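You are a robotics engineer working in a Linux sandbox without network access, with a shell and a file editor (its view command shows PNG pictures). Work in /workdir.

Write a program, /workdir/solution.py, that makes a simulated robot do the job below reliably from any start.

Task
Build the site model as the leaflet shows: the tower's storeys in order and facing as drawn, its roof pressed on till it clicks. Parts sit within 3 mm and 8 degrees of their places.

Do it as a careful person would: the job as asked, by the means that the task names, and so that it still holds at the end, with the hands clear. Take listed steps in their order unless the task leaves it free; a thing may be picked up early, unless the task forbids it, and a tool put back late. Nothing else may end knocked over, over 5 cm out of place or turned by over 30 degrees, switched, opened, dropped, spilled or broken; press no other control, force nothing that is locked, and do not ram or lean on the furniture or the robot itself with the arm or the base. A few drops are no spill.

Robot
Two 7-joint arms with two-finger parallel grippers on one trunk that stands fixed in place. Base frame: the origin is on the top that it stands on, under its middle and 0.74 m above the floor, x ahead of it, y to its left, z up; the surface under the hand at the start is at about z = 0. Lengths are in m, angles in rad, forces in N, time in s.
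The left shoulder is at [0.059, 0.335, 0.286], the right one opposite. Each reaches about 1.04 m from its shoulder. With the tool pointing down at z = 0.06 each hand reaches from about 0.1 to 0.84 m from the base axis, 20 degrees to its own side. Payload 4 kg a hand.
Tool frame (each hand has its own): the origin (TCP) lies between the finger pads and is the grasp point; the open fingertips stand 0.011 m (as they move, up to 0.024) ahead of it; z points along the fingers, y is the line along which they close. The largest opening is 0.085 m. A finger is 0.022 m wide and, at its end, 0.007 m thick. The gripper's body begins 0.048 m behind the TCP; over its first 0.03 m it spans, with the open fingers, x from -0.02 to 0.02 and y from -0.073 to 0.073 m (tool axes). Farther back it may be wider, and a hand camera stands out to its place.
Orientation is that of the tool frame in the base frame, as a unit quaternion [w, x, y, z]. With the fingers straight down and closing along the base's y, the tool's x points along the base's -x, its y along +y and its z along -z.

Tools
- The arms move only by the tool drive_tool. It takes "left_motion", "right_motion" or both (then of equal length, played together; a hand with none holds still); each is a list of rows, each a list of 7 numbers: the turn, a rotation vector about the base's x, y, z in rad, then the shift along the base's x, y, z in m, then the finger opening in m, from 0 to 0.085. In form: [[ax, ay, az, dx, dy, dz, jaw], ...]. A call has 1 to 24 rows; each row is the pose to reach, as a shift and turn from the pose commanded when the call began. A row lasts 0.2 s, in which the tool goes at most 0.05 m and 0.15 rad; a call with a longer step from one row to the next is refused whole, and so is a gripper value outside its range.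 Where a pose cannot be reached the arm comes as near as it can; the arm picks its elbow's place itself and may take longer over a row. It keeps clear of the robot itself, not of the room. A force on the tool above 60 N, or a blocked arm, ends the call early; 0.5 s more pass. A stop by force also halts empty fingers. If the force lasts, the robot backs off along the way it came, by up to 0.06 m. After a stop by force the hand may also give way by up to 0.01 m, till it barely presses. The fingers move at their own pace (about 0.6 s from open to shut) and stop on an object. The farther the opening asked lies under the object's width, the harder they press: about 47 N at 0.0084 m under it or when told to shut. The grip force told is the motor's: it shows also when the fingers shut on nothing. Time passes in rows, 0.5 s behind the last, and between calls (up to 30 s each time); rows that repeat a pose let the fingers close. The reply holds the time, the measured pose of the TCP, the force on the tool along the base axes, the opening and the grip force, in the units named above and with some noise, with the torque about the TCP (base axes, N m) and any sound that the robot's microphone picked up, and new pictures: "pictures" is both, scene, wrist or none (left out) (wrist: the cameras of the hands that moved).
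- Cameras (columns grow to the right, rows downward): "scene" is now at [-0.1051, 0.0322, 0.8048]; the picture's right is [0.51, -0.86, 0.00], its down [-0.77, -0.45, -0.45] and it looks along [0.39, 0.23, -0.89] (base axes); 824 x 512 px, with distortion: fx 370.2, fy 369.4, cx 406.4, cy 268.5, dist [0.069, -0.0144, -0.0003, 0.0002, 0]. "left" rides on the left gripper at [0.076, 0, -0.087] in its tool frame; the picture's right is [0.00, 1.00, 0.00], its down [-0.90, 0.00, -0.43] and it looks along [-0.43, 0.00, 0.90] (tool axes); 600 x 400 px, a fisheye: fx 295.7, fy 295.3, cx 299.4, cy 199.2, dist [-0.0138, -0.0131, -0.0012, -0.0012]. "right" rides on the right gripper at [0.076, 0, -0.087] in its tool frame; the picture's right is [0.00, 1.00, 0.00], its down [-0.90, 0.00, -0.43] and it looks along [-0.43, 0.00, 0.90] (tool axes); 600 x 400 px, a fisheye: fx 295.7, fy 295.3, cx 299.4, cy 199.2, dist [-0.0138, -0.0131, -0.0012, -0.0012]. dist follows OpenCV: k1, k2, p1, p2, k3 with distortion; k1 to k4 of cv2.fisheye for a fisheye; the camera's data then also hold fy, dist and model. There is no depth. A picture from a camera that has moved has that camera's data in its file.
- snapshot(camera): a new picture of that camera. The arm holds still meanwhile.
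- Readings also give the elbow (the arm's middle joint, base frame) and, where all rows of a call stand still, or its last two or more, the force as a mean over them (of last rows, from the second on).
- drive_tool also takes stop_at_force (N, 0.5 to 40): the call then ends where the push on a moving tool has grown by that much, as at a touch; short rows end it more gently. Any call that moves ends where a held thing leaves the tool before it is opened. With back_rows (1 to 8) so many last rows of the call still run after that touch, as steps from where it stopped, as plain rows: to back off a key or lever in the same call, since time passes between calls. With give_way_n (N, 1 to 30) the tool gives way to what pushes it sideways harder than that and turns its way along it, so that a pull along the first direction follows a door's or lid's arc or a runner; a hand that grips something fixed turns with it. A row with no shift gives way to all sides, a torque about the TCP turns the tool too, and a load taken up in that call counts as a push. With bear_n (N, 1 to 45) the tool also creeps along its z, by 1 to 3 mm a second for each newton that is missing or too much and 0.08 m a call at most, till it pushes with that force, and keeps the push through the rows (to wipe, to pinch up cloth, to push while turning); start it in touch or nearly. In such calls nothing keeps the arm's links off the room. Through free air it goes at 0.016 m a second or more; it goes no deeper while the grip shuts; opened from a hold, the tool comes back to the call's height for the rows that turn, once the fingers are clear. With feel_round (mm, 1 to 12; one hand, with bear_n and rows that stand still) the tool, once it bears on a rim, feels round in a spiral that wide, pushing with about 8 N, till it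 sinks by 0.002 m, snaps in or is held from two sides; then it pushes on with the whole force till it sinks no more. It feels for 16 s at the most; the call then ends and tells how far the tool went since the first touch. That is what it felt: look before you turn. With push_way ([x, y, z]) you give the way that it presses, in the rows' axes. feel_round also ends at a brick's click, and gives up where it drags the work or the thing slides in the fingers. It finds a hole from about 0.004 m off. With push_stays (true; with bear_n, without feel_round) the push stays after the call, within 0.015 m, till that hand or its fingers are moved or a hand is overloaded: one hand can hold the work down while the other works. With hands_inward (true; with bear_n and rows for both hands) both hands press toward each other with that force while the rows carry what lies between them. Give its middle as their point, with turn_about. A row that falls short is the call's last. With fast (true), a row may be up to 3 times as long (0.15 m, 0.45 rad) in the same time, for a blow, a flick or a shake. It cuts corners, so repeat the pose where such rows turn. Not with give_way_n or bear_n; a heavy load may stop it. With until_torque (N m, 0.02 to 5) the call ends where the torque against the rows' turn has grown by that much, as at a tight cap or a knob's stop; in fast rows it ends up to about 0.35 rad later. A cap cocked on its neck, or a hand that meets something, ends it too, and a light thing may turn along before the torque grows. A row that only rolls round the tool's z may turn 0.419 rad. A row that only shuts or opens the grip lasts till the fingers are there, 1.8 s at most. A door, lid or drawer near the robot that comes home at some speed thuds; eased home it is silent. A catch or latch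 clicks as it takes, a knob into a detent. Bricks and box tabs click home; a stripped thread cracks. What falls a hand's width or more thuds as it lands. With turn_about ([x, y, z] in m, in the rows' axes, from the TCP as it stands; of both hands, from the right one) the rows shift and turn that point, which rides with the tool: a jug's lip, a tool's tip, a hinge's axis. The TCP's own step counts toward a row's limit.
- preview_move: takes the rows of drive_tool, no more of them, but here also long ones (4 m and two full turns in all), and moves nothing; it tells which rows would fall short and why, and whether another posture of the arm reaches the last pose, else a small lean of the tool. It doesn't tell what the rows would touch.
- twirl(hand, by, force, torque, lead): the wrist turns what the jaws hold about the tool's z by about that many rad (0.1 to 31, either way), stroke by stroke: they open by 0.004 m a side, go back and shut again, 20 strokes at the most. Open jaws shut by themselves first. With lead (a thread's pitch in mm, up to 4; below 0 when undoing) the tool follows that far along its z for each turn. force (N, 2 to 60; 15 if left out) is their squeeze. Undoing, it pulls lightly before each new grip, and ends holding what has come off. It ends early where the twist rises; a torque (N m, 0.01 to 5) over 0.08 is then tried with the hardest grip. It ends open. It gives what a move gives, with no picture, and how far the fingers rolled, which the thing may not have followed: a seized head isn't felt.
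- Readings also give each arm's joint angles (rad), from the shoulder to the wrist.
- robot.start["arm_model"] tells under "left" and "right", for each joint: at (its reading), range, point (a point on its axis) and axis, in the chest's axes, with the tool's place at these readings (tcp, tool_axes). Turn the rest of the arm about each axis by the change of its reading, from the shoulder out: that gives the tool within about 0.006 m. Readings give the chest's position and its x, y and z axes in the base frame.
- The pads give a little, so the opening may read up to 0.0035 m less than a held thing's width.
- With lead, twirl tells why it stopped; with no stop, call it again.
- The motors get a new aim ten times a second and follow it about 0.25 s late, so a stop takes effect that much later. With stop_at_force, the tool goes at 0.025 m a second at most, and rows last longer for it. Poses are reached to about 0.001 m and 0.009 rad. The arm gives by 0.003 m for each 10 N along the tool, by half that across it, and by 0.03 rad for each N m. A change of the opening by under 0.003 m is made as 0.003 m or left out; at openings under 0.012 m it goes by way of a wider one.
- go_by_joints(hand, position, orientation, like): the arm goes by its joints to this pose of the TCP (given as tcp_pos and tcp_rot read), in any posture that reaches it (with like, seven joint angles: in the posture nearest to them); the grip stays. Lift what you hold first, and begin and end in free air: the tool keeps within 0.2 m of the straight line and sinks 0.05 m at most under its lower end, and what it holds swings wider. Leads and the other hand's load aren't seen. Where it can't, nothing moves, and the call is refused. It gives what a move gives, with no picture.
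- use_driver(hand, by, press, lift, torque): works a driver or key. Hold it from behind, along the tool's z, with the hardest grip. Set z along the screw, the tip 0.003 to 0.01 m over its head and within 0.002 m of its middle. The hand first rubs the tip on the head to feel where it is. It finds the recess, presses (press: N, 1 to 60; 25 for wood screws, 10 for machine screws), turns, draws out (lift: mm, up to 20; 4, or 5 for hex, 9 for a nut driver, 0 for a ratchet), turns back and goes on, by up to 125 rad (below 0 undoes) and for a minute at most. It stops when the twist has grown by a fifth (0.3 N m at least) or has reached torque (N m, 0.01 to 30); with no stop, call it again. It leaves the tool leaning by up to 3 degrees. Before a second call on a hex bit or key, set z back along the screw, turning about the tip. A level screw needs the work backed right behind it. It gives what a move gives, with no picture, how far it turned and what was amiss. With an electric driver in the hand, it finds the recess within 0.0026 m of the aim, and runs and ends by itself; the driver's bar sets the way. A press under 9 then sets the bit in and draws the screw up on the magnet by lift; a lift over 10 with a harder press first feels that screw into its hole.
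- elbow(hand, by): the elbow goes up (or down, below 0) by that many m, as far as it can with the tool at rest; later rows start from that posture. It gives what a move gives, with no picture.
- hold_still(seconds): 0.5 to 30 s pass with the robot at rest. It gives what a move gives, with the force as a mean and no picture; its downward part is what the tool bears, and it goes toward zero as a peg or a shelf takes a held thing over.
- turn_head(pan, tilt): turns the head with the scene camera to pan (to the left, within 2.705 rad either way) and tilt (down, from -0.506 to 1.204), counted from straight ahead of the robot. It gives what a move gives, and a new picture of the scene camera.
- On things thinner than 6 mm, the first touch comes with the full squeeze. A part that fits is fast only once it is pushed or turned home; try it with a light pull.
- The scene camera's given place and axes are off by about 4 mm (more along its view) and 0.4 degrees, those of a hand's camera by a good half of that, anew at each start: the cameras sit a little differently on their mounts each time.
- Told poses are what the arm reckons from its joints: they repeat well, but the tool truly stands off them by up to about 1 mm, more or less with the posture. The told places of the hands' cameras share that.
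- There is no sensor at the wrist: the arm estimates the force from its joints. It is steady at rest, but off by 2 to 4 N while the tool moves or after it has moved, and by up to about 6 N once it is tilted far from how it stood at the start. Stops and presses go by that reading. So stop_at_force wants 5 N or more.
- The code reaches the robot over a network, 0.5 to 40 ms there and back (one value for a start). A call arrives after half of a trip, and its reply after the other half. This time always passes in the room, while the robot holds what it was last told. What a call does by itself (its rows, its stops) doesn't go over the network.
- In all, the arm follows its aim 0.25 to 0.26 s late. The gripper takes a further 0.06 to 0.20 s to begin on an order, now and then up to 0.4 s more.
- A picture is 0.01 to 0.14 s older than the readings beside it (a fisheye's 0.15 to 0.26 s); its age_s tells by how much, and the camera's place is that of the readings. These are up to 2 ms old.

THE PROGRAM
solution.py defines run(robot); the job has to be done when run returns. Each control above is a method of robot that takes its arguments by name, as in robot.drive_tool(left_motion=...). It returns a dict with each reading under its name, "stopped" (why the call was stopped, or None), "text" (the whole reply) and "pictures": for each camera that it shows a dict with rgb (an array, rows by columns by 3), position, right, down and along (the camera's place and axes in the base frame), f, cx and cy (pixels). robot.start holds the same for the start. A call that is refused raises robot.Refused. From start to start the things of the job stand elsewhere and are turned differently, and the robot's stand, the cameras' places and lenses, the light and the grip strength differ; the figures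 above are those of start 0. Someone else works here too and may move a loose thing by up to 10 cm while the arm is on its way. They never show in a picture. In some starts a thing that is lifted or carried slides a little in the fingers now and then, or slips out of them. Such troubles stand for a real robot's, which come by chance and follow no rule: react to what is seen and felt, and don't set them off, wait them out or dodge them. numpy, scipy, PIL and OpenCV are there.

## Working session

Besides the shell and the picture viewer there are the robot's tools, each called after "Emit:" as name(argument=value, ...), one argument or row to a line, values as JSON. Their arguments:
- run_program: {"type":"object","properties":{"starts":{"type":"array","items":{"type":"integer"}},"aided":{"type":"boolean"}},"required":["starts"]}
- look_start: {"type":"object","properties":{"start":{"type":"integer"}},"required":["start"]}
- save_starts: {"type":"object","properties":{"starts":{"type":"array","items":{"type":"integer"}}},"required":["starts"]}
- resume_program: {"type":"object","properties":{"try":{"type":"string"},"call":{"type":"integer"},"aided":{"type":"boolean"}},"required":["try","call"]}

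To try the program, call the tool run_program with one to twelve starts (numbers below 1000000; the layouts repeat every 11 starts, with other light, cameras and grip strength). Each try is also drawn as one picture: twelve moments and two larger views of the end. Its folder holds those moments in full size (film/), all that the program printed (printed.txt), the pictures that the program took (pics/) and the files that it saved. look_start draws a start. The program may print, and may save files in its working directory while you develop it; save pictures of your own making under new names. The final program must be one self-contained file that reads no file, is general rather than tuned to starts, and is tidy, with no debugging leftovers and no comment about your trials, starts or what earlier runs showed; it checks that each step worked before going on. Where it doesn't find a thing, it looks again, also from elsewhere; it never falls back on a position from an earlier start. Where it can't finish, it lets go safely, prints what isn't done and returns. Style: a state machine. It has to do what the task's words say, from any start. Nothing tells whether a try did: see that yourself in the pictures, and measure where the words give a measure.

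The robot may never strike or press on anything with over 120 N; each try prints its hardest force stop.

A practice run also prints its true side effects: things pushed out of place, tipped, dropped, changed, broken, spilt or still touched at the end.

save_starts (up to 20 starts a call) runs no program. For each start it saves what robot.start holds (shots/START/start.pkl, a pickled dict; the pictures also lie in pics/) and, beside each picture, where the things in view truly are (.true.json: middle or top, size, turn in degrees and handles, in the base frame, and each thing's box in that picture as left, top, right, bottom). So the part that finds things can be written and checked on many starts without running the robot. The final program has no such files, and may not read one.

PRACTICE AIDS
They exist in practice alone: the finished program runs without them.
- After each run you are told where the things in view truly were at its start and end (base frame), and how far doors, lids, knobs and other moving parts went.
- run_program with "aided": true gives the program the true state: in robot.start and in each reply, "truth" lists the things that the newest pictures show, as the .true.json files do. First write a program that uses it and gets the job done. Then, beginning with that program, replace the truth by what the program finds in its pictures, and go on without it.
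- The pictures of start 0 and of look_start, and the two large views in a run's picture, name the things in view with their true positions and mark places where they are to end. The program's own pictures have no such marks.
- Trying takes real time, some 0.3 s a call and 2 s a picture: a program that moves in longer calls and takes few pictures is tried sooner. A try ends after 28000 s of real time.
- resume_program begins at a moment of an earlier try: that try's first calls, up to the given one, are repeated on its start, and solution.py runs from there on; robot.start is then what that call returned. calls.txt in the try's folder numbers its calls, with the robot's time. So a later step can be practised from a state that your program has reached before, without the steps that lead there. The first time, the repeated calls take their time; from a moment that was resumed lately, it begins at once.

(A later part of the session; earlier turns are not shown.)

```bash
cd /workdir; cat src/k_build.py
```

```text
# ------------------------------------------------------------------ the job

class Thing:
    """One part: where it is (in the tool frame while it is held), and its place once it is built in."""

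    def __init__(self, kind, estimate):
        self.kind, self.estimate, self.place = kind, estimate, None


class Move:
    """One carry of a thing: by which arm and grip, from which twin of its pose, and where to."""

    def __init__(self, thing, arm, index, twin, place, goal, cost):
        self.thing, self.kind, self.arm, self.index, self.cost = thing, thing.kind, arm, index, cost
        self.grip, self.width = thing.kind.grips[0][index], thing.kind.grips[1][index]
        self.twin, self.place, self.goal = twin, place, goal

    @property
    def pick(self):
        return self.thing.estimate.pose @ self.twin @ self.grip


def way_out(tool):
    """The way up along which open fingers pass the sides of what they straddle."""
    return unit(Z - tool[:3, 1] * tool[2, 1])


class Builder:
    """The state machine. Each state is a method that returns the next one; None ends the job."""

    HOVER = 0.05
    HEADROOM = 0.068

    def __init__(self, robot):
        self.robot = robot
        self.kinds, self.steps = make_kinds(), leaflet_steps()
        self.plate_shape = plate_shape()
        self.arms = [Arm(robot, name) for name in ('left', 'right')]
        self.arm = self.bench = self.move = self.held = None
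        self.things, self.troubles = [], 0

    def run(self):
        state = self.find_bench
        while state:
            try:
                state = state()
            except (Trouble, self.robot.Refused) as trouble:
                print(f'{state.__name__}: {trouble}')
                self.troubles += 1
                state = self.recover if self.troubles < 4 else None

    # -- what is known

    def pose_of(self, thing):
        if thing.place:
            return self.bench.plate.pose @ thing.place.pose
        return self.arm.tool @ thing.estimate.pose if thing is self.held else thing.estimate.pose

    def bodies(self, without=None):
        """All that may hide something else from a camera."""
        return [(self.plate_shape, self.bench.plate.pose)] * (without != 'plate') + [
            (thing.kind.shape, self.pose_of(thing)) for thing in self.things if thing is not without]

    def room(self, arm, without=None):
        small, large = self.bench.small_blocks(), self.bench.large_blocks()
        for thing in self.things:
            if thing is not without and thing is not self.held:
                small += thing.kind.blocks.at(self.pose_of(thing))
        other = self.other(arm)
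        angles = other.chain.solve(self.parking(other)[None])[0]
        large += (other.chain.pedestal() + other.chain.links(angles).at(np.eye(4), 0.03)
                  + Blocks.of((-110, 110), (-110, 110), (-310, 50), 80, self.parking(other)))
        return Room(arm.chain, small, large)

    def other(self, arm):
        return self.arms[arm is self.arms[0]]

    def parking(self, arm):
        """A pose high up and to the arm's own side, as far as the walls allow."""
        middle = self.bench.board[1, 3] if self.bench else -np.sign(arm.chain.foot[1]) * 0.34
        aside = np.clip(1.7 * arm.chain.foot[1], middle - 0.62, middle + 0.62) - arm.chain.foot[1]
        bearing = np.arcsin(aside / 0.3)
        return frame(arm.chain.foot + (0.3 * np.cos(bearing), aside, 0.45), turn(Z * bearing) @ turn(X * np.pi))

    def open_places(self):
        filled = [thing.place for thing in self.things]
        return [[place for place in step if place not in filled] for step in self.steps
                if any(place not in filled for place in step)]

    def loose(self, kind):
        return [thing for thing in self.things if thing.kind is kind and not thing.place]

    def lacking(self, name):
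        wanted = sum(place.kind == name for step in self.steps for place in step)
        return wanted - sum(thing.kind is self.kinds[name] for thing in self.things)

    # -- moving about

    def travel(self, goal, jaw=None):
        """Take the hand, with what it holds, to a pose in free air."""
        arm = self.arm
        if jaw is not None:
            arm.jaw = jaw
        hand = hand_blocks(min(arm.opening, WIDEST))
        if self.held:
            hand += self.held.kind.blocks.at(self.held.estimate.pose)
        elif abs(arm.jaw - arm.opening) > 5 * MM:
            hand += hand_blocks(arm.jaw)[:12]
        legs = self.room(arm).route(arm.tool, goal, hand, self.bench.table + self.HEADROOM)
        if legs is None:
            raise Trouble('no clear way')
        arm.follow(legs, 0.03 if self.held else 0.045)

    def park(self, arm):
        """Straight up, then over to the parking pose."""
        goal = self.parking(arm)
        if np.linalg.norm(difference(goal, arm.tool)[:3]) < 0.02:
            return
        if arm is self.arm:
            return self.travel(goal)
        raised = shifted(arm.tool, Z * max(0, 0.36 - arm.tool[2, 3]))
        angles = arm.chain.solve(np.array([raised, goal]))[0]
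        arm.follow([raised[None], arm.chain.forward(np.linspace(*angles, 40))[0]], 0.045)

    def use(self, arm):
        """Make this arm the working one, with the other out of its way and its camera calibrated."""
        if arm is not self.arm:
            self.park(self.other(arm))
            self.arm = arm
        if not arm.calibrated:
            return self.calibrate_camera()
        return []

    def look_at(self, point, distance, bearing=None):
        """A picture of a point from above. bearing is the side of the hand on which the camera should be."""
        arm, room = self.arm, self.room(self.arm)
        yaw, pitch, roll = box(np.arange(-180, 180, 15), np.arange(-45, 31, 15), (-20, 0, 20)).T * DEG
        axes = turn(yaw[:, None] * Z) @ turn(pitch[:, None] * Y) @ turn((roll + np.pi)[:, None] * X)
        sight = axes @ unit(np.array([-0.3, 0, 0.95]))
        tools = frame(point - distance * sight - axes @ CAMERA, axes)
        hand = hand_blocks(WIDEST)
        angles, slack, room_left = room.check(tools, hand, 0.014)
        cost = (3 * np.arccos(-sight[:, 2]) ** 2 + ramp(slack, 0.3, 0) + np.abs(roll)
                + 0.25 * np.abs(angles - arm.chain.solve(arm.tool[None])[0]).max(1))
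        if bearing is not None:
            cost += 2 * (1 - np.cos(yaw - bearing))
        cost[(room_left < 0.014) | (tools[:, 2, 3] < self.bench.table + 0.1)] = np.inf
        for k in np.argsort(cost)[:4]:
            if np.isfinite(cost[k]) and room.route(arm.tool, tools[k], hand, self.bench.table + self.HEADROOM):
                self.travel(tools[k], WIDEST)
                return [arm.look()]
        return []

    # -- seeing

    def calibrate_camera(self):
        plate = self.bench.plate
        outward = np.arctan2(*(plate.pose[1::-1, 3] - self.arm.chain.foot[1::-1]))
        views, fits = [], []
        side = np.sign(np.sin(np.arctan2(*self.arm.tool[1::-1, 0]) - outward)) or 1
        for bearing, distance in ((1.7, 0.3), (0, 0.27), (-1.7, 0.3)):
            for view in self.look_at(plate.pose[:3, 3], distance, outward + side * bearing):
                estimate = find_plate([view], self.plate_shape, self.bodies('plate'))
                if estimate:
                    views.append(view)
                    fits.append(fit([view], self.plate_shape, Estimate(estimate.pose, spread(5, 2)), self.bodies('plate')))
        if len(views) < 2:
            raise Trouble('the plate is not in sight')
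        self.arm.mount, pose = calibrate(views, fits)
        self.arm.calibrated = True
        self.bench.plate = Estimate(pose, spread(0.5, 0.1))
        for view in views:
            view.remount(self.arm.mount)
        return views

    def check_plate(self, view):
        """The plate as this view shows it. It is loose, so it is found anew if it has moved."""
        others, known = self.bodies('plate'), self.bench.plate
        estimate = fit([view], self.plate_shape, Estimate(known.pose, spread((2, 2, 0.8), (0.2, 0.2, 1))), others)
        if estimate.match < 0.5:
            estimate = find_plate([view], self.plate_shape, others)
            if estimate is None:
                return None
            level = frame((*estimate.pose[:2, 3], known.pose[2, 3]), estimate.pose[:3, :3])
            estimate = fit([view], self.plate_shape, Estimate(level, spread((2, 2, 0.8), (0.2, 0.2, 1))), others)
        if estimate.match < 0.5 or estimate.support < 25:
            return None
        bearing = np.arctan2(estimate.pose[1, 0], estimate.pose[0, 0])
        self.bench.plate = Estimate(frame((*estimate.pose[:2, 3], known.pose[2, 3]), turn(Z * bearing)), known.cov)
        return estimate

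    def hunt(self, name, views):
        """Look in the views for parts of a kind whose whereabouts are not known."""
        kind, bench = self.kinds[name], self.bench
        x, y, z = bench.board[:3, 3]
        fits = []
        for colour, size in ([('lime', 0.02), ('dark', 0.03)] if kind.colour == 'white' else [(kind.colour, 0.03)]):
            tried = 0
            for spot in spots(views, colour, (x - 0.48, x + 0.3), (y - 0.56, y + 0.56), z + 0.015, size):
                taken = [carry(estimate.pose, kind.shape.middle) for estimate in fits] + [
                    carry(self.pose_of(thing), thing.kind.shape.middle) for thing in self.things
                    if thing.kind is kind or (colour != kind.colour)]
                on_plate = (np.abs(carry(inverse(bench.plate.pose), spot)[:2]) < (0.085, 0.125)).all()
                if (not bench.open_ground(spot) or (on_plate and colour != kind.colour)
                        or any(np.linalg.norm((spot - middle)[:2]) < 0.022 + 0.01 * (colour != kind.colour) for middle in taken)):
                    continue
                estimate = find_part(self.nearest(views, spot), kind, spot, bench, self.bodies())
                tried += 1
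                if estimate and all(np.linalg.norm(carry(estimate.pose, kind.shape.middle) - middle) > 0.02 for middle in taken):
                    fits.append(estimate)
                if tried >= 8 or sum(estimate.match > 0.66 for estimate in fits) >= self.lacking(name):
                    break
            if len(fits) >= self.lacking(name):
                break
        fits.sort(key=lambda estimate: -estimate.match - estimate.colour)
        self.things += [Thing(kind, estimate) for estimate in fits[:self.lacking(name)]]

    def nearest(self, views, point, count=3):
        """The few views that show a point best."""
        around = point + box((-0.015, 0.015), (-0.015, 0.015), (0,))
        posts = [(arm.chain.pedestal()[:1].shape(), np.eye(4)) for arm in self.arms]
        worth = [(view.read(view.free(), view.project(around)) * ~view.blocked(around, posts)).mean() ** 2
                 / np.linalg.norm(view.eye - point) for view in views]
        return [views[k] for k in np.argsort(worth)[::-1][:count] if worth[k] >= 0.4 * max(worth)]

    def sight(self, thing, view):
        """Bring a loose thing's pose up to date from a view. Tells whether it was there."""
        kind, known = thing.kind, thing.estimate
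        middle = carry(known.pose, kind.shape.middle)
        estimate = find_part([view], kind, middle, self.bench, self.bodies(thing), [known.loosened(spread(1, 2))])
        if estimate:
            twins = estimate.pose @ kind.twins
            estimate.pose = twins[np.argmin(np.linalg.norm((twins - known.pose)[:, :3, :3], axis=(1, 2)))]
            thing.estimate = estimate
        return estimate is not None

    def sight_held(self, view):
        """Bring the held part's pose in the fingers up to date; it may have slid or turned between them."""
        thing, tool = self.held, self.arm.tool
        shape, known = thing.kind.shape, thing.estimate.pose
        centred = Estimate(known, spread((1.5, 1, 1.5), (1.5, 2.5, 1.5))).moved(tool)
        estimate = rated([view], shape, fit([view], shape, centred))
        if estimate.match < 0.7 or np.linalg.norm(difference(estimate.pose, centred.pose)[:3]) > 2 * MM:
            pad = Z * (fingertip(self.move.width) - 10 * MM)
            swings = frame(pad, turn(np.arange(-40, 41, 8)[:, None] * DEG * Y)) @ frame(-pad) @ known
            slides = box(np.arange(-15, 16, 3), (0,), np.arange(-12, 19, 3)) * MM
            poses = tool @ shifted(swings[:, None], slides).reshape(-1, 4, 4)
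            cov = Estimate(known, spread((3, 1, 3), (2, 6, 2))).moved(tool).cov
            estimate = best_of([estimate] + best_fits([view], shape, poses, [cov] * len(poses), count=4, apart=0.15))
        if estimate.match < 0.35 or estimate.colour < 0.15:
            raise Slipped('the part is not to be seen between the fingers')
        thing.estimate = estimate.moved(inverse(tool))

    # -- planning

    def plan(self, things, place, arms, last=None):
        """The cheapest way to bring one of the things to the place, by way of a regrip if need be."""
        kind = things[0].kind
        goals = self.bench.plate.pose @ place.pose @ kind.twins
        moves, picks, puts = [], {}, {}
        for arm in arms:
            here = arm.chain.solve(arm.tool[None])[0]
            for thing in things:
                room = self.room(arm, thing)
                if arm not in puts:
                    cost, twin = grip_costs(room, kind, goals, RELEASE_GAP)
                    puts[arm] = cost + view_costs(kind) + kind.grips[2], twin
                cost, twin = grip_costs(room, kind, thing.estimate.pose @ kind.twins, FINGER_GAP, here=here)
                picks[arm, thing] = cost + 2.5 * (arm is not self.arm), twin
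                total = picks[arm, thing][0] + puts[arm][0]
                k = np.argmin(total)
                moves.append(Move(thing, arm, k, kind.twins[twin[k]], place, place.pose @ kind.twins[puts[arm][1][k]], total[k]))
            if min(move.cost for move in moves) < 3.5:
                break
        best = min(moves, key=lambda move: move.cost)
        if best.cost > 6:
            best = min([best] + self.regrips(things, picks, puts), key=lambda move: move.cost)
        return best if np.isfinite(best.cost) else None

    def regrips(self, things, picks, puts):
        """Moves that set a thing down on a free spot from where it can be taken better."""
        kind, moves = things[0].kind, []
        for thing in things:
            spot = self.free_spot(thing)
            toppled = thing.estimate.pose[2, 2] < 0.7
            rests = [rest for rest in kind.rests if rest[2, 2] > 0.99 or (toppled and abs(rest[2, 2]) < 0.1)]
            stages = np.concatenate([kind.lying(turn(np.arange(0, 360, 15)[:, None] * DEG * Z) @ rest, *spot) for rest in rests])
            onward = np.where(stages[:, 2, 2] > 0.99, 30.0, 40.0 if thing.estimate.pose[2, 2] < -0.3 else np.inf)
            for arm, (put, _) in puts.items():
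                costs = stage_costs(self.room(arm, thing), kind, stages, put, FINGER_GAP)
                onward = np.minimum(onward, costs.min(1) + 2.5 * (arm is not self.arm))
            for arm in puts:
                pick, twin = picks[arm, thing]
                total = stage_costs(self.room(arm, thing), kind, stages, pick + kind.grips[2], RELEASE_GAP) + onward[:, None] + 1.5
                stage, k = np.unravel_index(np.argmin(total), total.shape)
                moves.append(Move(thing, arm, k, kind.twins[twin[k]], None, stages[stage], total[stage, k]))
        return moves

    def free_spot(self, thing):
        """A level spot with much room around it that lies well for both arms."""
        bench = self.bench
        points = carry(bench.board, box(np.arange(-185, 126, 10), np.arange(-400, 401, 10), (0,)) * MM)
        beyond = (np.abs(carry(inverse(bench.board), points)[:, :2]) - np.array(BOARD_SIZE[:2]) / 2 * MM).max(1)
        points[beyond > 0, 2] = bench.table
        points = points[np.abs(beyond) > 0.75 * thing.kind.shape.radius + 5 * MM]
        room = self.room(self.arm, thing)
        probes = Blocks.rod(points + 0.02 * Z, points + 0.02 * Z, 0)
        free = np.minimum(probes.gaps(room.all[2:], 0.11), probes.gaps(room.large, 0.2) - 0.06)
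        reach = np.linalg.norm(points[:, None, :2] - [arm.chain.foot[:2] for arm in self.arms], axis=2)
        return points[np.argmax(free - 0.3 * np.abs(reach.min(1) - 0.36) - 0.5 * np.maximum(reach.max(1) - 0.68, 0))]

    # -- states

    def find_bench(self):
        pictures = self.robot.start['pictures']
        views = [View(pictures['scene'])] + [arm.view(pictures[arm.name]) for arm in self.arms]
        plate = best_of(list(filter(None, [find_plate([view], self.plate_shape) for view in views])))
        for arm in self.arms:
            if plate is None:
                self.park(arm)
                views = [arm.look(), View(self.robot.snapshot(camera='scene')['pictures']['scene'])]
                plate = best_of(list(filter(None, [find_plate([view], self.plate_shape) for view in views])))
        if plate is None:
            raise Trouble('the plate is not in sight')
        top = (PLATE_SIZE[2] + BOARD_SIZE[2]) * MM
        bearing = np.arctan2(plate.pose[1, 0], plate.pose[0, 0])
        self.bench = Bench(Estimate(frame((*plate.pose[:2, 3], top), turn(Z * bearing)), plate.cov))
        return self.survey

    def survey(self):
        bench = self.bench
        views = self.use(min(self.arms, key=lambda arm: np.linalg.norm(bench.board[:3, 3] - arm.chain.foot)))
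        bench.board = Bench(bench.plate).board
        side = np.sign((self.arm.tool[:3, 3] + 0.2 * self.arm.tool[:3, 0] - bench.board[:3, 3])[1]) or 1
        for x, y in ((-0.2, 0.22), (0.03, 0.28), (0.06, 0), (0.03, -0.28), (-0.2, -0.22)):
            views += self.look_at(carry(bench.board, (x, side * y, 0)), 0.33)
        bench.board = fit(views, board_shape(), Estimate(bench.board, spread((8, 8, 0.3), (0.05, 0.05, 2))), self.bodies()).pose
        bench.measure_leaflets(views)
        for name in sorted(self.kinds, key=lambda name: self.kinds[name].colour == 'white'):
            self.hunt(name, views)
        return self.choose

    def choose(self):
        steps = self.open_places()
        if not steps:
            return self.finish
        name = steps[0][0].kind
        things = self.loose(self.kinds[name])
        if not things:
            return self.search
        arms = [self.arm, self.other(self.arm)]
        moves = [self.plan(things, place, arms) for place in steps[0]]
        if not any(moves):
            raise Trouble(f'no way to take the {name}')
        self.move = max(filter(None, moves), key=lambda move: move.cost)
        return self.reach

    def search(self):
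        """Look for the part that is needed next, all over the bench."""
        name = self.open_places()[0][0].kind
        for x, y in ((0, 0), (0, 0.27), (-0.22, 0.25), (-0.22, -0.25), (0, -0.27), (0.1, -0.4), (0.1, 0.4), (-0.15, 0)):
            views = self.look_at(carry(self.bench.board, (x, y, 0)), 0.3)
            if views:
                self.check_plate(views[0])
                self.hunt(name, views)
            if self.loose(self.kinds[name]):
                return self.choose
        raise Trouble(f'the {name} is not to be found')

    def reach(self):
        """Hover over the part and look at it closely; plan anew if it is not as it was thought to be."""
        move, thing = self.move, self.move.thing
        self.use(move.arm)
        planned = move.pick
        self.travel(shifted(planned, way_out(planned) * self.HOVER), opened(move.width, FINGER_GAP))
        view = self.arm.look()
        self.check_plate(view)
        if not self.sight(thing, view):
            self.things.remove(thing)
            self.hunt(self.open_places()[0][0].kind, [view])
            return self.choose
        change = difference(move.pick, planned)
        room_left = self.room(self.arm, thing).check(move.pick[None], hand_blocks(self.arm.jaw) + hand_blocks(move.width)[:3])[2]
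        if np.linalg.norm(change[:3]) > 8 * MM or np.linalg.norm(change[3:]) > 12 * DEG or room_left[0] < 0.5 * MM:
            return self.choose
        return self.grip

    def grip(self):
        move, thing, arm = self.move, self.move.thing, self.arm
        arm.go(shifted(move.pick, way_out(move.pick) * (self.HOVER - 0.008)))
        arm.feel(move.pick, 10)
        if np.linalg.norm(difference(move.pick, arm.tool)[:3]) > 3 * MM:
            raise Trouble('the fingers met something on their way down')
        arm.set_jaw(move.width - 7 * MM)
        if not -4 * MM < arm.opening - move.width < 3 * MM or arm.read('grip_force') < 5:
            raise Trouble('the fingers did not close on the part')
        self.held, thing.estimate = thing, Estimate(inverse(move.grip), spread(1, 1))
        arm.go(shifted(arm.tool, Z * 0.035), 0.012)
        return self.carry_over

    def target(self, plate=None):
        """The tool pose that puts the held part where it is to go."""
        move = self.move
        goal = (plate or self.bench.plate).pose @ move.goal if move.place else move.goal
        held = self.held.estimate.pose
        if move.kind.least_view:
            held = held @ frame(axes=turn(Z * turn_vector(held[:3, :3].T @ move.grip[:3, :3].T)[2]))
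        return goal @ inverse(held)

    def carry_over(self):
        entry = self.move.place.entry if self.move.place else 0
        self.travel(shifted(self.target(), Z * (entry + 0.018)))
        return self.align if self.move.place else self.set_down

    def set_down(self):
        arm = self.arm
        self.sight_held(arm.look())
        arm.go(shifted(self.target(), Z * 0.008))
        if not arm.feel(shifted(self.target(), -Z * 0.004), 5, 0.002):
            print('no touch')
        return self.release

    def align(self):
        """Bring the part over its seat, by pictures that show both."""
        arm, entry = self.arm, self.move.place.entry
        for height in (4 * MM, 2.5 * MM, 2.5 * MM, 2.5 * MM):
            view = arm.look()
            self.sight_held(view)
            plate = self.check_plate(view)
            if plate is None:
                raise Trouble('the plate is not in sight')
            self.seat = self.target(plate)
            change = difference(shifted(self.seat, Z * (entry + height)), arm.tool)
            if np.linalg.norm(change[:2]) < 0.6 * MM and np.linalg.norm(change[3:]) < 0.8 * DEG and abs(change[2]) < 3 * MM:
                break
            arm.go(shifted(self.seat, Z * (entry + height)), 0.01)
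        return self.insert

    def insert(self):
        arm, place = self.arm, self.move.place
        for attempt in range(3):
            touched = arm.feel(shifted(self.seat, Z * max(place.entry - 8 * MM, -3 * MM)), 6, 0.002)
            self.note('probe', touched)
            if arm.tool[2, 3] < self.seat[2, 3] + place.entry - 3 * MM:
                break
            view = arm.look()
            self.note('blocked', view)
            arm.play([arm.tool], bear_n=8, feel_round=2.5, push_way=[0, 0, -1])
            self.note('felt', arm.reading['text'][:0])
            if arm.tool[2, 3] < self.seat[2, 3] + place.entry - 3 * MM:
                break
            arm.go(shifted(self.seat, Z * (place.entry + 2.5 * MM)), 0.01)
        else:
            raise Trouble('the part does not go in')
        for attempt in range(3):
            if arm.tool[2, 3] < self.seat[2, 3] + 1.0 * MM and touched:
                break
            touched = arm.feel(shifted(arm.tool, Z * (self.seat[2, 3] - arm.tool[2, 3] - 4 * MM)), 8 + 3 * attempt)
            self.note('down', touched)
        if place.kind == 'roof':
            self.note('roof', arm.look())
            arm.play([arm.tool] * 15, bear_n=35, push_way=[0, 0, -1])
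            self.note('pressed', None)
        self.note('seated', arm.look())
        return self.release

    def note(self, what, value):
        pass

    def release(self):
        move, thing, arm = self.move, self.held, self.arm
        arm.set_jaw(opened(move.width, RELEASE_GAP))
        thing.estimate, self.held = thing.estimate.moved(arm.tool), None
        thing.place = move.place
        entry = move.place.entry if move.place else 0
        arm.go(shifted(arm.tool, Z * max(0.045, entry + 0.01)), 0.012)
        self.note('after', arm.look())
        self.troubles = 0
        return self.choose

    def recover(self):
        arm = self.arm
        arm.set_jaw(opened(self.move.width, FINGER_GAP))
        if self.held:
            self.things.remove(self.held)
            self.held = None
        arm.go(shifted(arm.tool, Z * 0.05))
        self.hunt(self.open_places()[0][0].kind, [arm.look()])
        return self.choose

    def finish(self):
        self.park(self.arm)


def run(robot):
    Builder(robot).run()
```

```bash
cd /workdir; cat src/a_geometry.py src/b_kit.py src/c_view.py
```

```text
from functools import cached_property
from itertools import combinations, product

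import cv2
import numpy as np
from scipy.optimize import least_squares
from scipy.spatial import ConvexHull
from scipy.spatial.transform import Rotation

MM = 1e-3
DEG = np.pi / 180
X, Y, Z = np.eye(3)


# ------------------------------------------------------------------ geometry

def turn(vector):
    """Rotation matrix (or matrices) of a rotation vector."""
    return Rotation.from_rotvec(vector).as_matrix()


def turn_vector(matrix):
    return Rotation.from_matrix(matrix).as_rotvec()


def frame(place=(0, 0, 0), axes=np.eye(3)):
    """Homogeneous pose (or poses)."""
    place, axes = np.asarray(place, float), np.asarray(axes, float)
    pose = np.zeros(np.broadcast_shapes(place.shape[:-1], axes.shape[:-2]) + (4, 4))
    pose[..., :3, :3], pose[..., :3, 3], pose[..., 3, 3] = axes, place, 1
    return pose


def inverse(pose):
    back = np.swapaxes(pose[..., :3, :3], -1, -2)
    return frame(-(back @ pose[..., :3, 3:])[..., 0], back)


def carry(pose, points):
    """Points of a body, brought to where the body stands."""
    points = np.asarray(points, float)
    if points.ndim == 1:
        return pose[..., :3, :3] @ points + pose[..., :3, 3]
    return points @ np.swapaxes(pose[..., :3, :3], -1, -2) + pose[..., None, :3, 3]


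def shifted(pose, shift):
    return frame(pose[..., :3, 3] + shift, pose[..., :3, :3])


def nudged(pose, step):
    """The pose after a shift step[:3] and a turn step[3:] about its own origin."""
    return frame(pose[:3, 3] + step[:3], turn(step[3:]) @ pose[:3, :3])


def difference(pose, origin):
    """The step with which nudged() brings origin to pose."""
    return np.r_[pose[:3, 3] - origin[:3, 3], turn_vector(pose[:3, :3] @ origin[:3, :3].T)]


def unit(vectors):
    return vectors / (np.linalg.norm(vectors, axis=-1, keepdims=True) + 1e-12)


def spread(shift, angle):
    """Covariance of a pose from its deviations in mm and degrees."""
    return np.diag(np.r_[np.ones(3) * shift * MM, np.ones(3) * angle * DEG] ** 2)


def box(xs, ys, zs):
    return np.array([(x, y, z) for x in xs for y in ys for z in zs], float)


def ring(radius, z, centre=(0, 0), sides=32):
    angle = np.arange(sides) * 2 * np.pi / sides
    return np.c_[centre[0] + radius * np.cos(angle), centre[1] + radius * np.sin(angle), np.full(sides, z)]


def lathe(profile, centre=(0, 0), sides=32):
    return np.vstack([ring(radius, z, centre, sides) for radius, z in profile])


def patch(xs, ys, z):
    return np.array([(xs[0], ys[0], z), (xs[1], ys[0], z), (xs[1], ys[1], z), (xs[0], ys[1], z)], float)


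def along(start, end, pitch):
    """Evenly spread points between two ends, about pitch apart."""
    count = max(1, int(round(np.linalg.norm(end - start) / pitch)))
    return start + (end - start) * ((np.arange(count) + 0.5) / count)[:, None]


# ------------------------------------------------------------------ the kit

class Shape:
    """A body for the eye: convex solids with flat marks, each given as (colour, points in mm).

    The outline of a mark runs anticlockwise as seen from outside.
    """

    SMOOTH, CREASE, MARK = range(3)

    def __init__(self, solids, marks=(), pitch=2.0):
        self.hulls = [ConvexHull(points * MM) for _, points in solids]
        self.planes = [np.unique(hull.equations.round(7), axis=0) for hull in self.hulls]
        self.corners = np.vstack([hull.points[hull.vertices] for hull in self.hulls])
        self.low, self.high = self.corners.min(0), self.corners.max(0)
        self.middle = (self.low + self.high) / 2
        self.radius = np.linalg.norm(self.corners - self.middle, axis=1).max()
        marks = [(colour, np.asarray(outline, float) * MM) for colour, outline in marks]
        edges, skin = [], []
        for (colour, _), hull in zip(solids, self.hulls):
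            edges += self._solid_edges(colour, hull, pitch * MM)
            skin += self._solid_skin(colour, hull, marks, 2 * pitch * MM)
        for colour, outline in marks:
            edges += self._mark_edges(colour, outline, pitch * MM)
        (self.edge_at, self.edge_way, self.edge_faces, self.edge_out, self.edge_length,
         self.edge_kind, self.edge_colour) = map(np.array, zip(*edges))
        at, normal, colour = map(np.array, zip(*skin))
        bare = ~np.any([((at + 0.2 * MM * normal) @ planes[:, :3].T + planes[:, 3]).max(1) < 0 for planes in self.planes], 0)
        self.skin_at, self.skin_normal, self.skin_colour = at[bare], normal[bare], colour[bare]

    def _solid_edges(self, colour, hull, pitch):
        normals = hull.equations[:, :3]
        for face, (corners, neighbours) in enumerate(zip(hull.simplices, hull.neighbors)):
            for k, other in enumerate(neighbours):
                bend = normals[face] @ normals[other]
                if other < face or bend > 0.99999:
                    continue
                start, end = hull.points[np.delete(corners, k)]
                points = along(start, end, pitch)
                kind = self.CREASE if bend < 0.8 else self.SMOOTH
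                for point in points:
                    yield (point, unit(end - start), normals[[face, other]], unit(normals[face] + normals[other]),
                           np.linalg.norm(end - start) / len(points), kind, colour)

    def _mark_edges(self, colour, outline, pitch):
        normal = unit(np.cross(outline[1] - outline[0], outline[2] - outline[1]))
        for start, end in zip(outline, np.roll(outline, -1, 0)):
            way, length = unit(end - start), np.linalg.norm(end - start)
            margin = way * min(0.5 * pitch, 0.25 * length)
            points = along(start + margin, end - margin, pitch)
            for point in points:
                yield point, way, (normal, normal), np.cross(way, normal), length / len(points), self.MARK, colour

    @staticmethod
    def _solid_skin(colour, hull, marks, pitch):
        corners = hull.points[hull.simplices]
        areas = np.linalg.norm(np.cross(corners[:, 1] - corners[:, 0], corners[:, 2] - corners[:, 0]), axis=1) / 2
        ticks = np.arange(0.5, areas.sum() / pitch ** 2) * pitch ** 2
        face = np.searchsorted(np.cumsum(areas), ticks)
        depth = np.sqrt((np.cumsum(areas)[face] - ticks) / areas[face])[:, None]
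        side = (np.arange(len(face)) * 0.618034 % 1)[:, None]
        a, b, c = corners[face].transpose(1, 0, 2)
        points = a + depth * (b - a + side * (c - b))
        colours = np.full(len(points), colour, object)
        for mark_colour, outline in marks:
            sides = np.roll(outline, -1, 0) - outline
            normal = unit(np.cross(sides[0], sides[1]))
            inside = (np.einsum('nkj,kj->nk', points[:, None] - outline, np.cross(sides, normal)) < 0).all(1)
            colours[inside & (np.abs((points - outline[0]) @ normal) < MM)] = mark_colour
        return zip(points, hull.equations[face, :3], colours)

    def hides(self, eye, points):
        """Which of the points (body frame) lie behind the body as seen from the eye."""
        hidden = np.zeros(len(points), bool)
        for planes in self.planes:
            at_eye = planes[:, :3] @ eye + planes[:, 3] + 0.15 * MM
            at_point = points @ planes[:, :3].T + planes[:, 3] + 0.15 * MM
            crossing = at_eye / (at_eye - at_point + 1e-15)
            enters = np.where((at_eye > 0) & (at_point <= 0), crossing, 0).max(1)
            leaves = np.where((at_eye <= 0) & (at_point > 0), crossing, 1).min(1)
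            hidden |= (enters < leaves) & ~((at_eye > 0) & (at_point > 0)).any(1)
        return hidden


def window(facing, wall, left, right, low, high):
    """A pane in the upright wall that faces the given way (degrees), wall mm from the middle."""
    pane = np.array([(wall, left, low), (wall, right, low), (wall, right, high), (wall, left, high)])
    return 'dark', pane @ turn(Z * facing * DEG).T


def storey_shape(colour, width, hole, terrace):
    marks = [('hole', patch((hole - 9.35, hole + 9.35), (-7.33, 7.33), 22)),
             ('hole', patch((hole - 9.35, hole + 9.35), (-7.33, 7.33), 0)[::-1])]
    if terrace:
        marks.append(('lime', patch((12, 25.7), (-17.8, 17.8), 22.1)))
    for facing in (0, 90, 180, 270):
        wall, side = (width / 2, 58) if facing % 180 else (29, width)
        middles, half = (np.arange(-3, 4) * 8.0, 3.0) if side == 58 else (np.arange(-2.5, 3) * 6.9, 2.65)
        for middle in middles:
            left, right = np.clip((middle - half, middle + half), 2.1 - side / 2, side / 2 - 2.1)
            marks += [window(facing, wall + 0.1, left, right, *row) for row in ((4.2, 8.8), (13.2, 18))]
    return Shape([(colour, box((-29, 29), (-width / 2, width / 2), (0, 22)))], marks)


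def hall_shape():
    body = np.vstack([box((-29, 29), (-18, 18), (0, 23)), box((-29, 29), (0,), (37,))])
    return Shape([('yellow', body)], [window(facing, 18.1, k * 10.5 - 3, k * 10.5 + 3, 9, 20)
                                      for facing in (90, 270) for k in range(-2, 3)])


def dome_shape():
    cap = [(23.5 * np.cos(a), 20 + 21 * np.sin(a)) for a in np.linspace(0, 1.45, 9)] + [(0, 41)]
    return Shape([('white', lathe([(25, 0), (25, 20)], sides=48)), ('purple', lathe(cap, sides=40))],
                 [window(facing, 25.1, -2.1, 2.1, 7.5, 16.5) for facing in range(0, 360, 30)])


def bridge_shape():
    arch = [(x, 17 - 7 * (x / 35) ** 2) for x in np.linspace(-35, 35, 9)] + [(-35, 0), (35, 0)]
    rails = [('pink', np.array([(x, y, z) for x, z in arch for y in ys], float)) for ys in ((-9, -6), (6, 9))]
    holes = [('hole', outline) for x in (-24, 24)
             for outline in (ring(2.65, 6.5, (x, 0), 12), ring(2.65, 0, (x, 0), 12)[::-1])]
    return Shape([('pink', box((-35, 35), (-9, 9), (0, 6.5)))] + rails, holes, pitch=1.6)


def tree_shape():
    crown = [(4, 18), (12, 24.5), (12, 33), (10.5, 40), (6, 46), (0, 48)]
    return Shape([('brown', lathe([(3, 0), (3, 18)], sides=24)), ('green', lathe(crown, sides=24))], pitch=1.2)


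def roof_shape():
    return Shape([('red', box((-17, 17), (-15, 15), (0, 14))), ('white', lathe([(1.5, 14), (1.5, 34)], sides=12))],
                 pitch=1.5)


# Places on the plate, in mm from the middle of its top; x runs along the river.
CORE, CORE_TOP = (21.75, 57.05), 116.0
HALL_SEAT, DOME_RING, SEAT_TOP = (45.8, -66.4), (-43.4, -85.3), 6.0
ABUTMENTS, SOCKETS, SOCKET_TOP = ((-45.6, -28.15), (-45.6, 19.85)), ((-5.45, -40.2), (-56.55, 58.1), (-56.55, 100.2)), 8.3
PLATE_SIZE, BOARD_SIZE = (160, 240, 22), (250, 660, 8)


def plate_shape():
    solids = [('white', box((-80, 80), (-120, 120), (-0.2, 0))),
              ('grey', box((-7, 7), (-9, 9), (0, CORE_TOP)) + (*CORE, 0))]
    solids += [('white', lathe([(7, 0), (7, SOCKET_TOP)], at, 20)) for at in SOCKETS]
    solids += [('white', box((-9, 9), (-6, 6), (0, SOCKET_TOP)) + (*at, 0)) for at in ABUTMENTS]
    marks = [('river', patch((-80, 80), (-14, 5.7), 0)), ('dark', patch((-27.1, -16.1), (9.4, 120), 0)),
             ('lime', patch((-74.7, 9.3), (-114.7, -21.6), 0)), ('lime', patch((-74.7, -35), (33.4, 114.5), 0))]
    marks += [('dark', ring(3.2, SOCKET_TOP, at, 10)) for at in SOCKETS]
    return Shape(solids, marks, pitch=3.0)


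def board_shape():
    return Shape([('board', box((-125, 125), (-330, 330), (-8, 0)))], pitch=8.0)


# ------------------------------------------------------------------ pictures

# Hue in degrees, its leeway, and the least saturation of each paint.
PAINTS = {'orange': (20, 10, 0.45), 'yellow': (43, 10, 0.45), 'lime': (97, 17, 0.2), 'green': (130, 14, 0.38),
          'board': (153, 15, 0.2), 'teal': (183, 14, 0.35), 'river': (205, 10, 0.25), 'blue': (223, 14, 0.35),
          'purple': (263, 20, 0.25), 'pink': (343, 9, 0.4), 'red': (359, 9, 0.4), 'brown': (22, 18, 0.22)}


def ramp(value, low, high):
    return np.clip((value - low) / (high - low), 0, 1)


class View:
    """One picture with its camera."""

    def __init__(self, picture, mount=np.eye(4), hand=None):
        self.lens = picture
        axes = np.array([picture['right'], picture['down'], picture['along']]).T
        self.told = frame(picture['position'], Rotation.from_matrix(axes).as_matrix())
        self.remount(mount)
        self.rgb = np.asarray(picture['rgb'], np.float32)[..., :3] / 255
        self.blockers = [hand] if hand else []
        self._balance()

    def remount(self, mount):
        self.pose = self.told @ mount
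        self.eye = self.pose[:3, 3]
        self.maps = {}

    def _balance(self):
        """Take the colour cast from the bright, nearly grey pixels."""
        pixels = cv2.blur(self.rgb, (3, 3))[::4, ::4].reshape(-1, 3)
        top, least = pixels.max(1), pixels.min(1)
        grey = (least > 0.7 * top) & (top > 0.5 * np.percentile(top, 97)) & (top < 0.97)
        white = np.median(pixels[grey], axis=0) if grey.sum() > 100 else np.full(3, 0.7)
        self.white = float(white.mean())
        smooth = cv2.GaussianBlur(self.rgb * (self.white / white).astype(np.float32), (0, 0), 0.9)
        self.hue, self.saturation, self.value = cv2.split(cv2.cvtColor(smooth, cv2.COLOR_RGB2HSV))
        self.light = smooth.mean(2) / self.white

    def project(self, points, widest=1.0):
        local = (np.asarray(points) - self.eye) @ self.pose[:3, :3]
        k = self.lens['dist']
        if self.lens['model'] == 'fisheye':
            off = np.hypot(local[..., 0], local[..., 1]) + 1e-12
            angle = np.arctan2(off, local[..., 2])
            scale = angle * np.polyval([k[3], k[2], k[1], k[0], 1], angle ** 2) / off
            x, y, seen = local[..., 0] * scale, local[..., 1] * scale, angle < widest
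        else:
            depth = np.maximum(local[..., 2], 1e-6)
            x, y = local[..., 0] / depth, local[..., 1] / depth
            r2 = np.minimum(x * x + y * y, 4)
            scale = np.polyval([k[4], k[1], k[0], 1], r2)
            x, y, seen = (x * scale + 2 * k[2] * x * y + k[3] * (r2 + 2 * x * x),
                          y * scale + 2 * k[3] * x * y + k[2] * (r2 + 2 * y * y), r2 < 2.5)
        pixels = np.stack([self.lens['f'] * x + self.lens['cx'], self.lens['fy'] * y + self.lens['cy']], -1)
        return np.where(seen[..., None], pixels, -1e4).astype(np.float32)

    def inside(self, pixels, border=3):
        rows, columns = self.hue.shape
        return ((pixels > border) & (pixels < (columns - 1 - border, rows - 1 - border))).all(-1)

    @staticmethod
    def read(image, pixels, mode=cv2.INTER_LINEAR):
        flat = np.ascontiguousarray(pixels, np.float32).reshape(-1, 2)
        sheet = np.resize(flat, (len(flat) // 512 + 1, 512, 2))
        values = cv2.remap(image, sheet, None, mode).reshape(-1, *image.shape[2:])
        return values[:len(flat)].reshape(pixels.shape[:-1] + image.shape[2:])

    def paint(self, colour):
        """For each pixel, from 0 to 1, how much it looks like that colour."""
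        if colour not in self.maps:
            if colour in PAINTS:
                hue, leeway, least = PAINTS[colour]
                off = np.abs((self.hue - hue + 180) % 360 - 180)
                image = (ramp(off, 1.4 * leeway, 0.7 * leeway) * ramp(self.saturation, 0.7 * least, 1.1 * least)
                         * ramp(self.value, 0.04, 0.1))
            elif colour == 'white':
                image = ramp(self.saturation, 0.35, 0.2) * ramp(self.light, 0.25, 0.45)
            elif colour == 'grey':
                image = ramp(self.saturation, 0.3, 0.15) * ramp(self.light, 1.0, 0.8)
            else:
                image = ramp(self.light / (cv2.blur(self.light, (21, 21)) + 0.02), 0.85, 0.6)
            self.maps[colour] = image.astype(np.float32)
        return self.maps[colour]

    def free(self):
        """1 where the picture shows the room, 0 where it shows the hand."""
        if 'free' not in self.maps:
            mask = np.ones(self.hue.shape, np.float32)
            for shape, pose in self.blockers:
                for hull in shape.hulls:
                    pixels = self.project(carry(pose, hull.points[hull.vertices]), widest=1.6)
                    pixels = pixels[pixels[:, 0] > -5e3]
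                    if len(pixels) > 2:
                        cv2.fillConvexPoly(mask, cv2.convexHull(pixels.astype(np.int32)), 0)
            self.maps['free'] = cv2.erode(mask, np.ones((5, 5)))
        return self.maps['free']

    def evidence(self, colour):
        """For each pixel, how much it speaks for (above 0) or against a surface of that colour lying there."""
        if (colour, 'evidence') not in self.maps:
            gain, doubt = {'white': (0.75, 0.6), 'grey': (0.5, 0.4), 'dark': (1.4, 0.3), 'hole': (1.2, 0.2),
                           'brown': (1.2, 0.3), 'lime': (3, 1)}.get(colour, (2, 1))
            self.maps[colour, 'evidence'] = (gain * self.paint(colour) - doubt) * self.free()
        return self.maps[colour, 'evidence']

    def blocked(self, points, others=()):
        """Which points lie behind the hand or behind the other bodies, given as (shape, pose)."""
        hidden = np.zeros(len(points), bool)
        for shape, pose in [*self.blockers, *others]:
            back = inverse(pose)
            eye, local = carry(back, self.eye), carry(back, points)
            near = np.linalg.norm(np.cross(unit(local - eye), shape.middle - eye), axis=1) < shape.radius
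            if near.any():
                hidden[near] |= shape.hides(eye, local[near])
        return hidden
```

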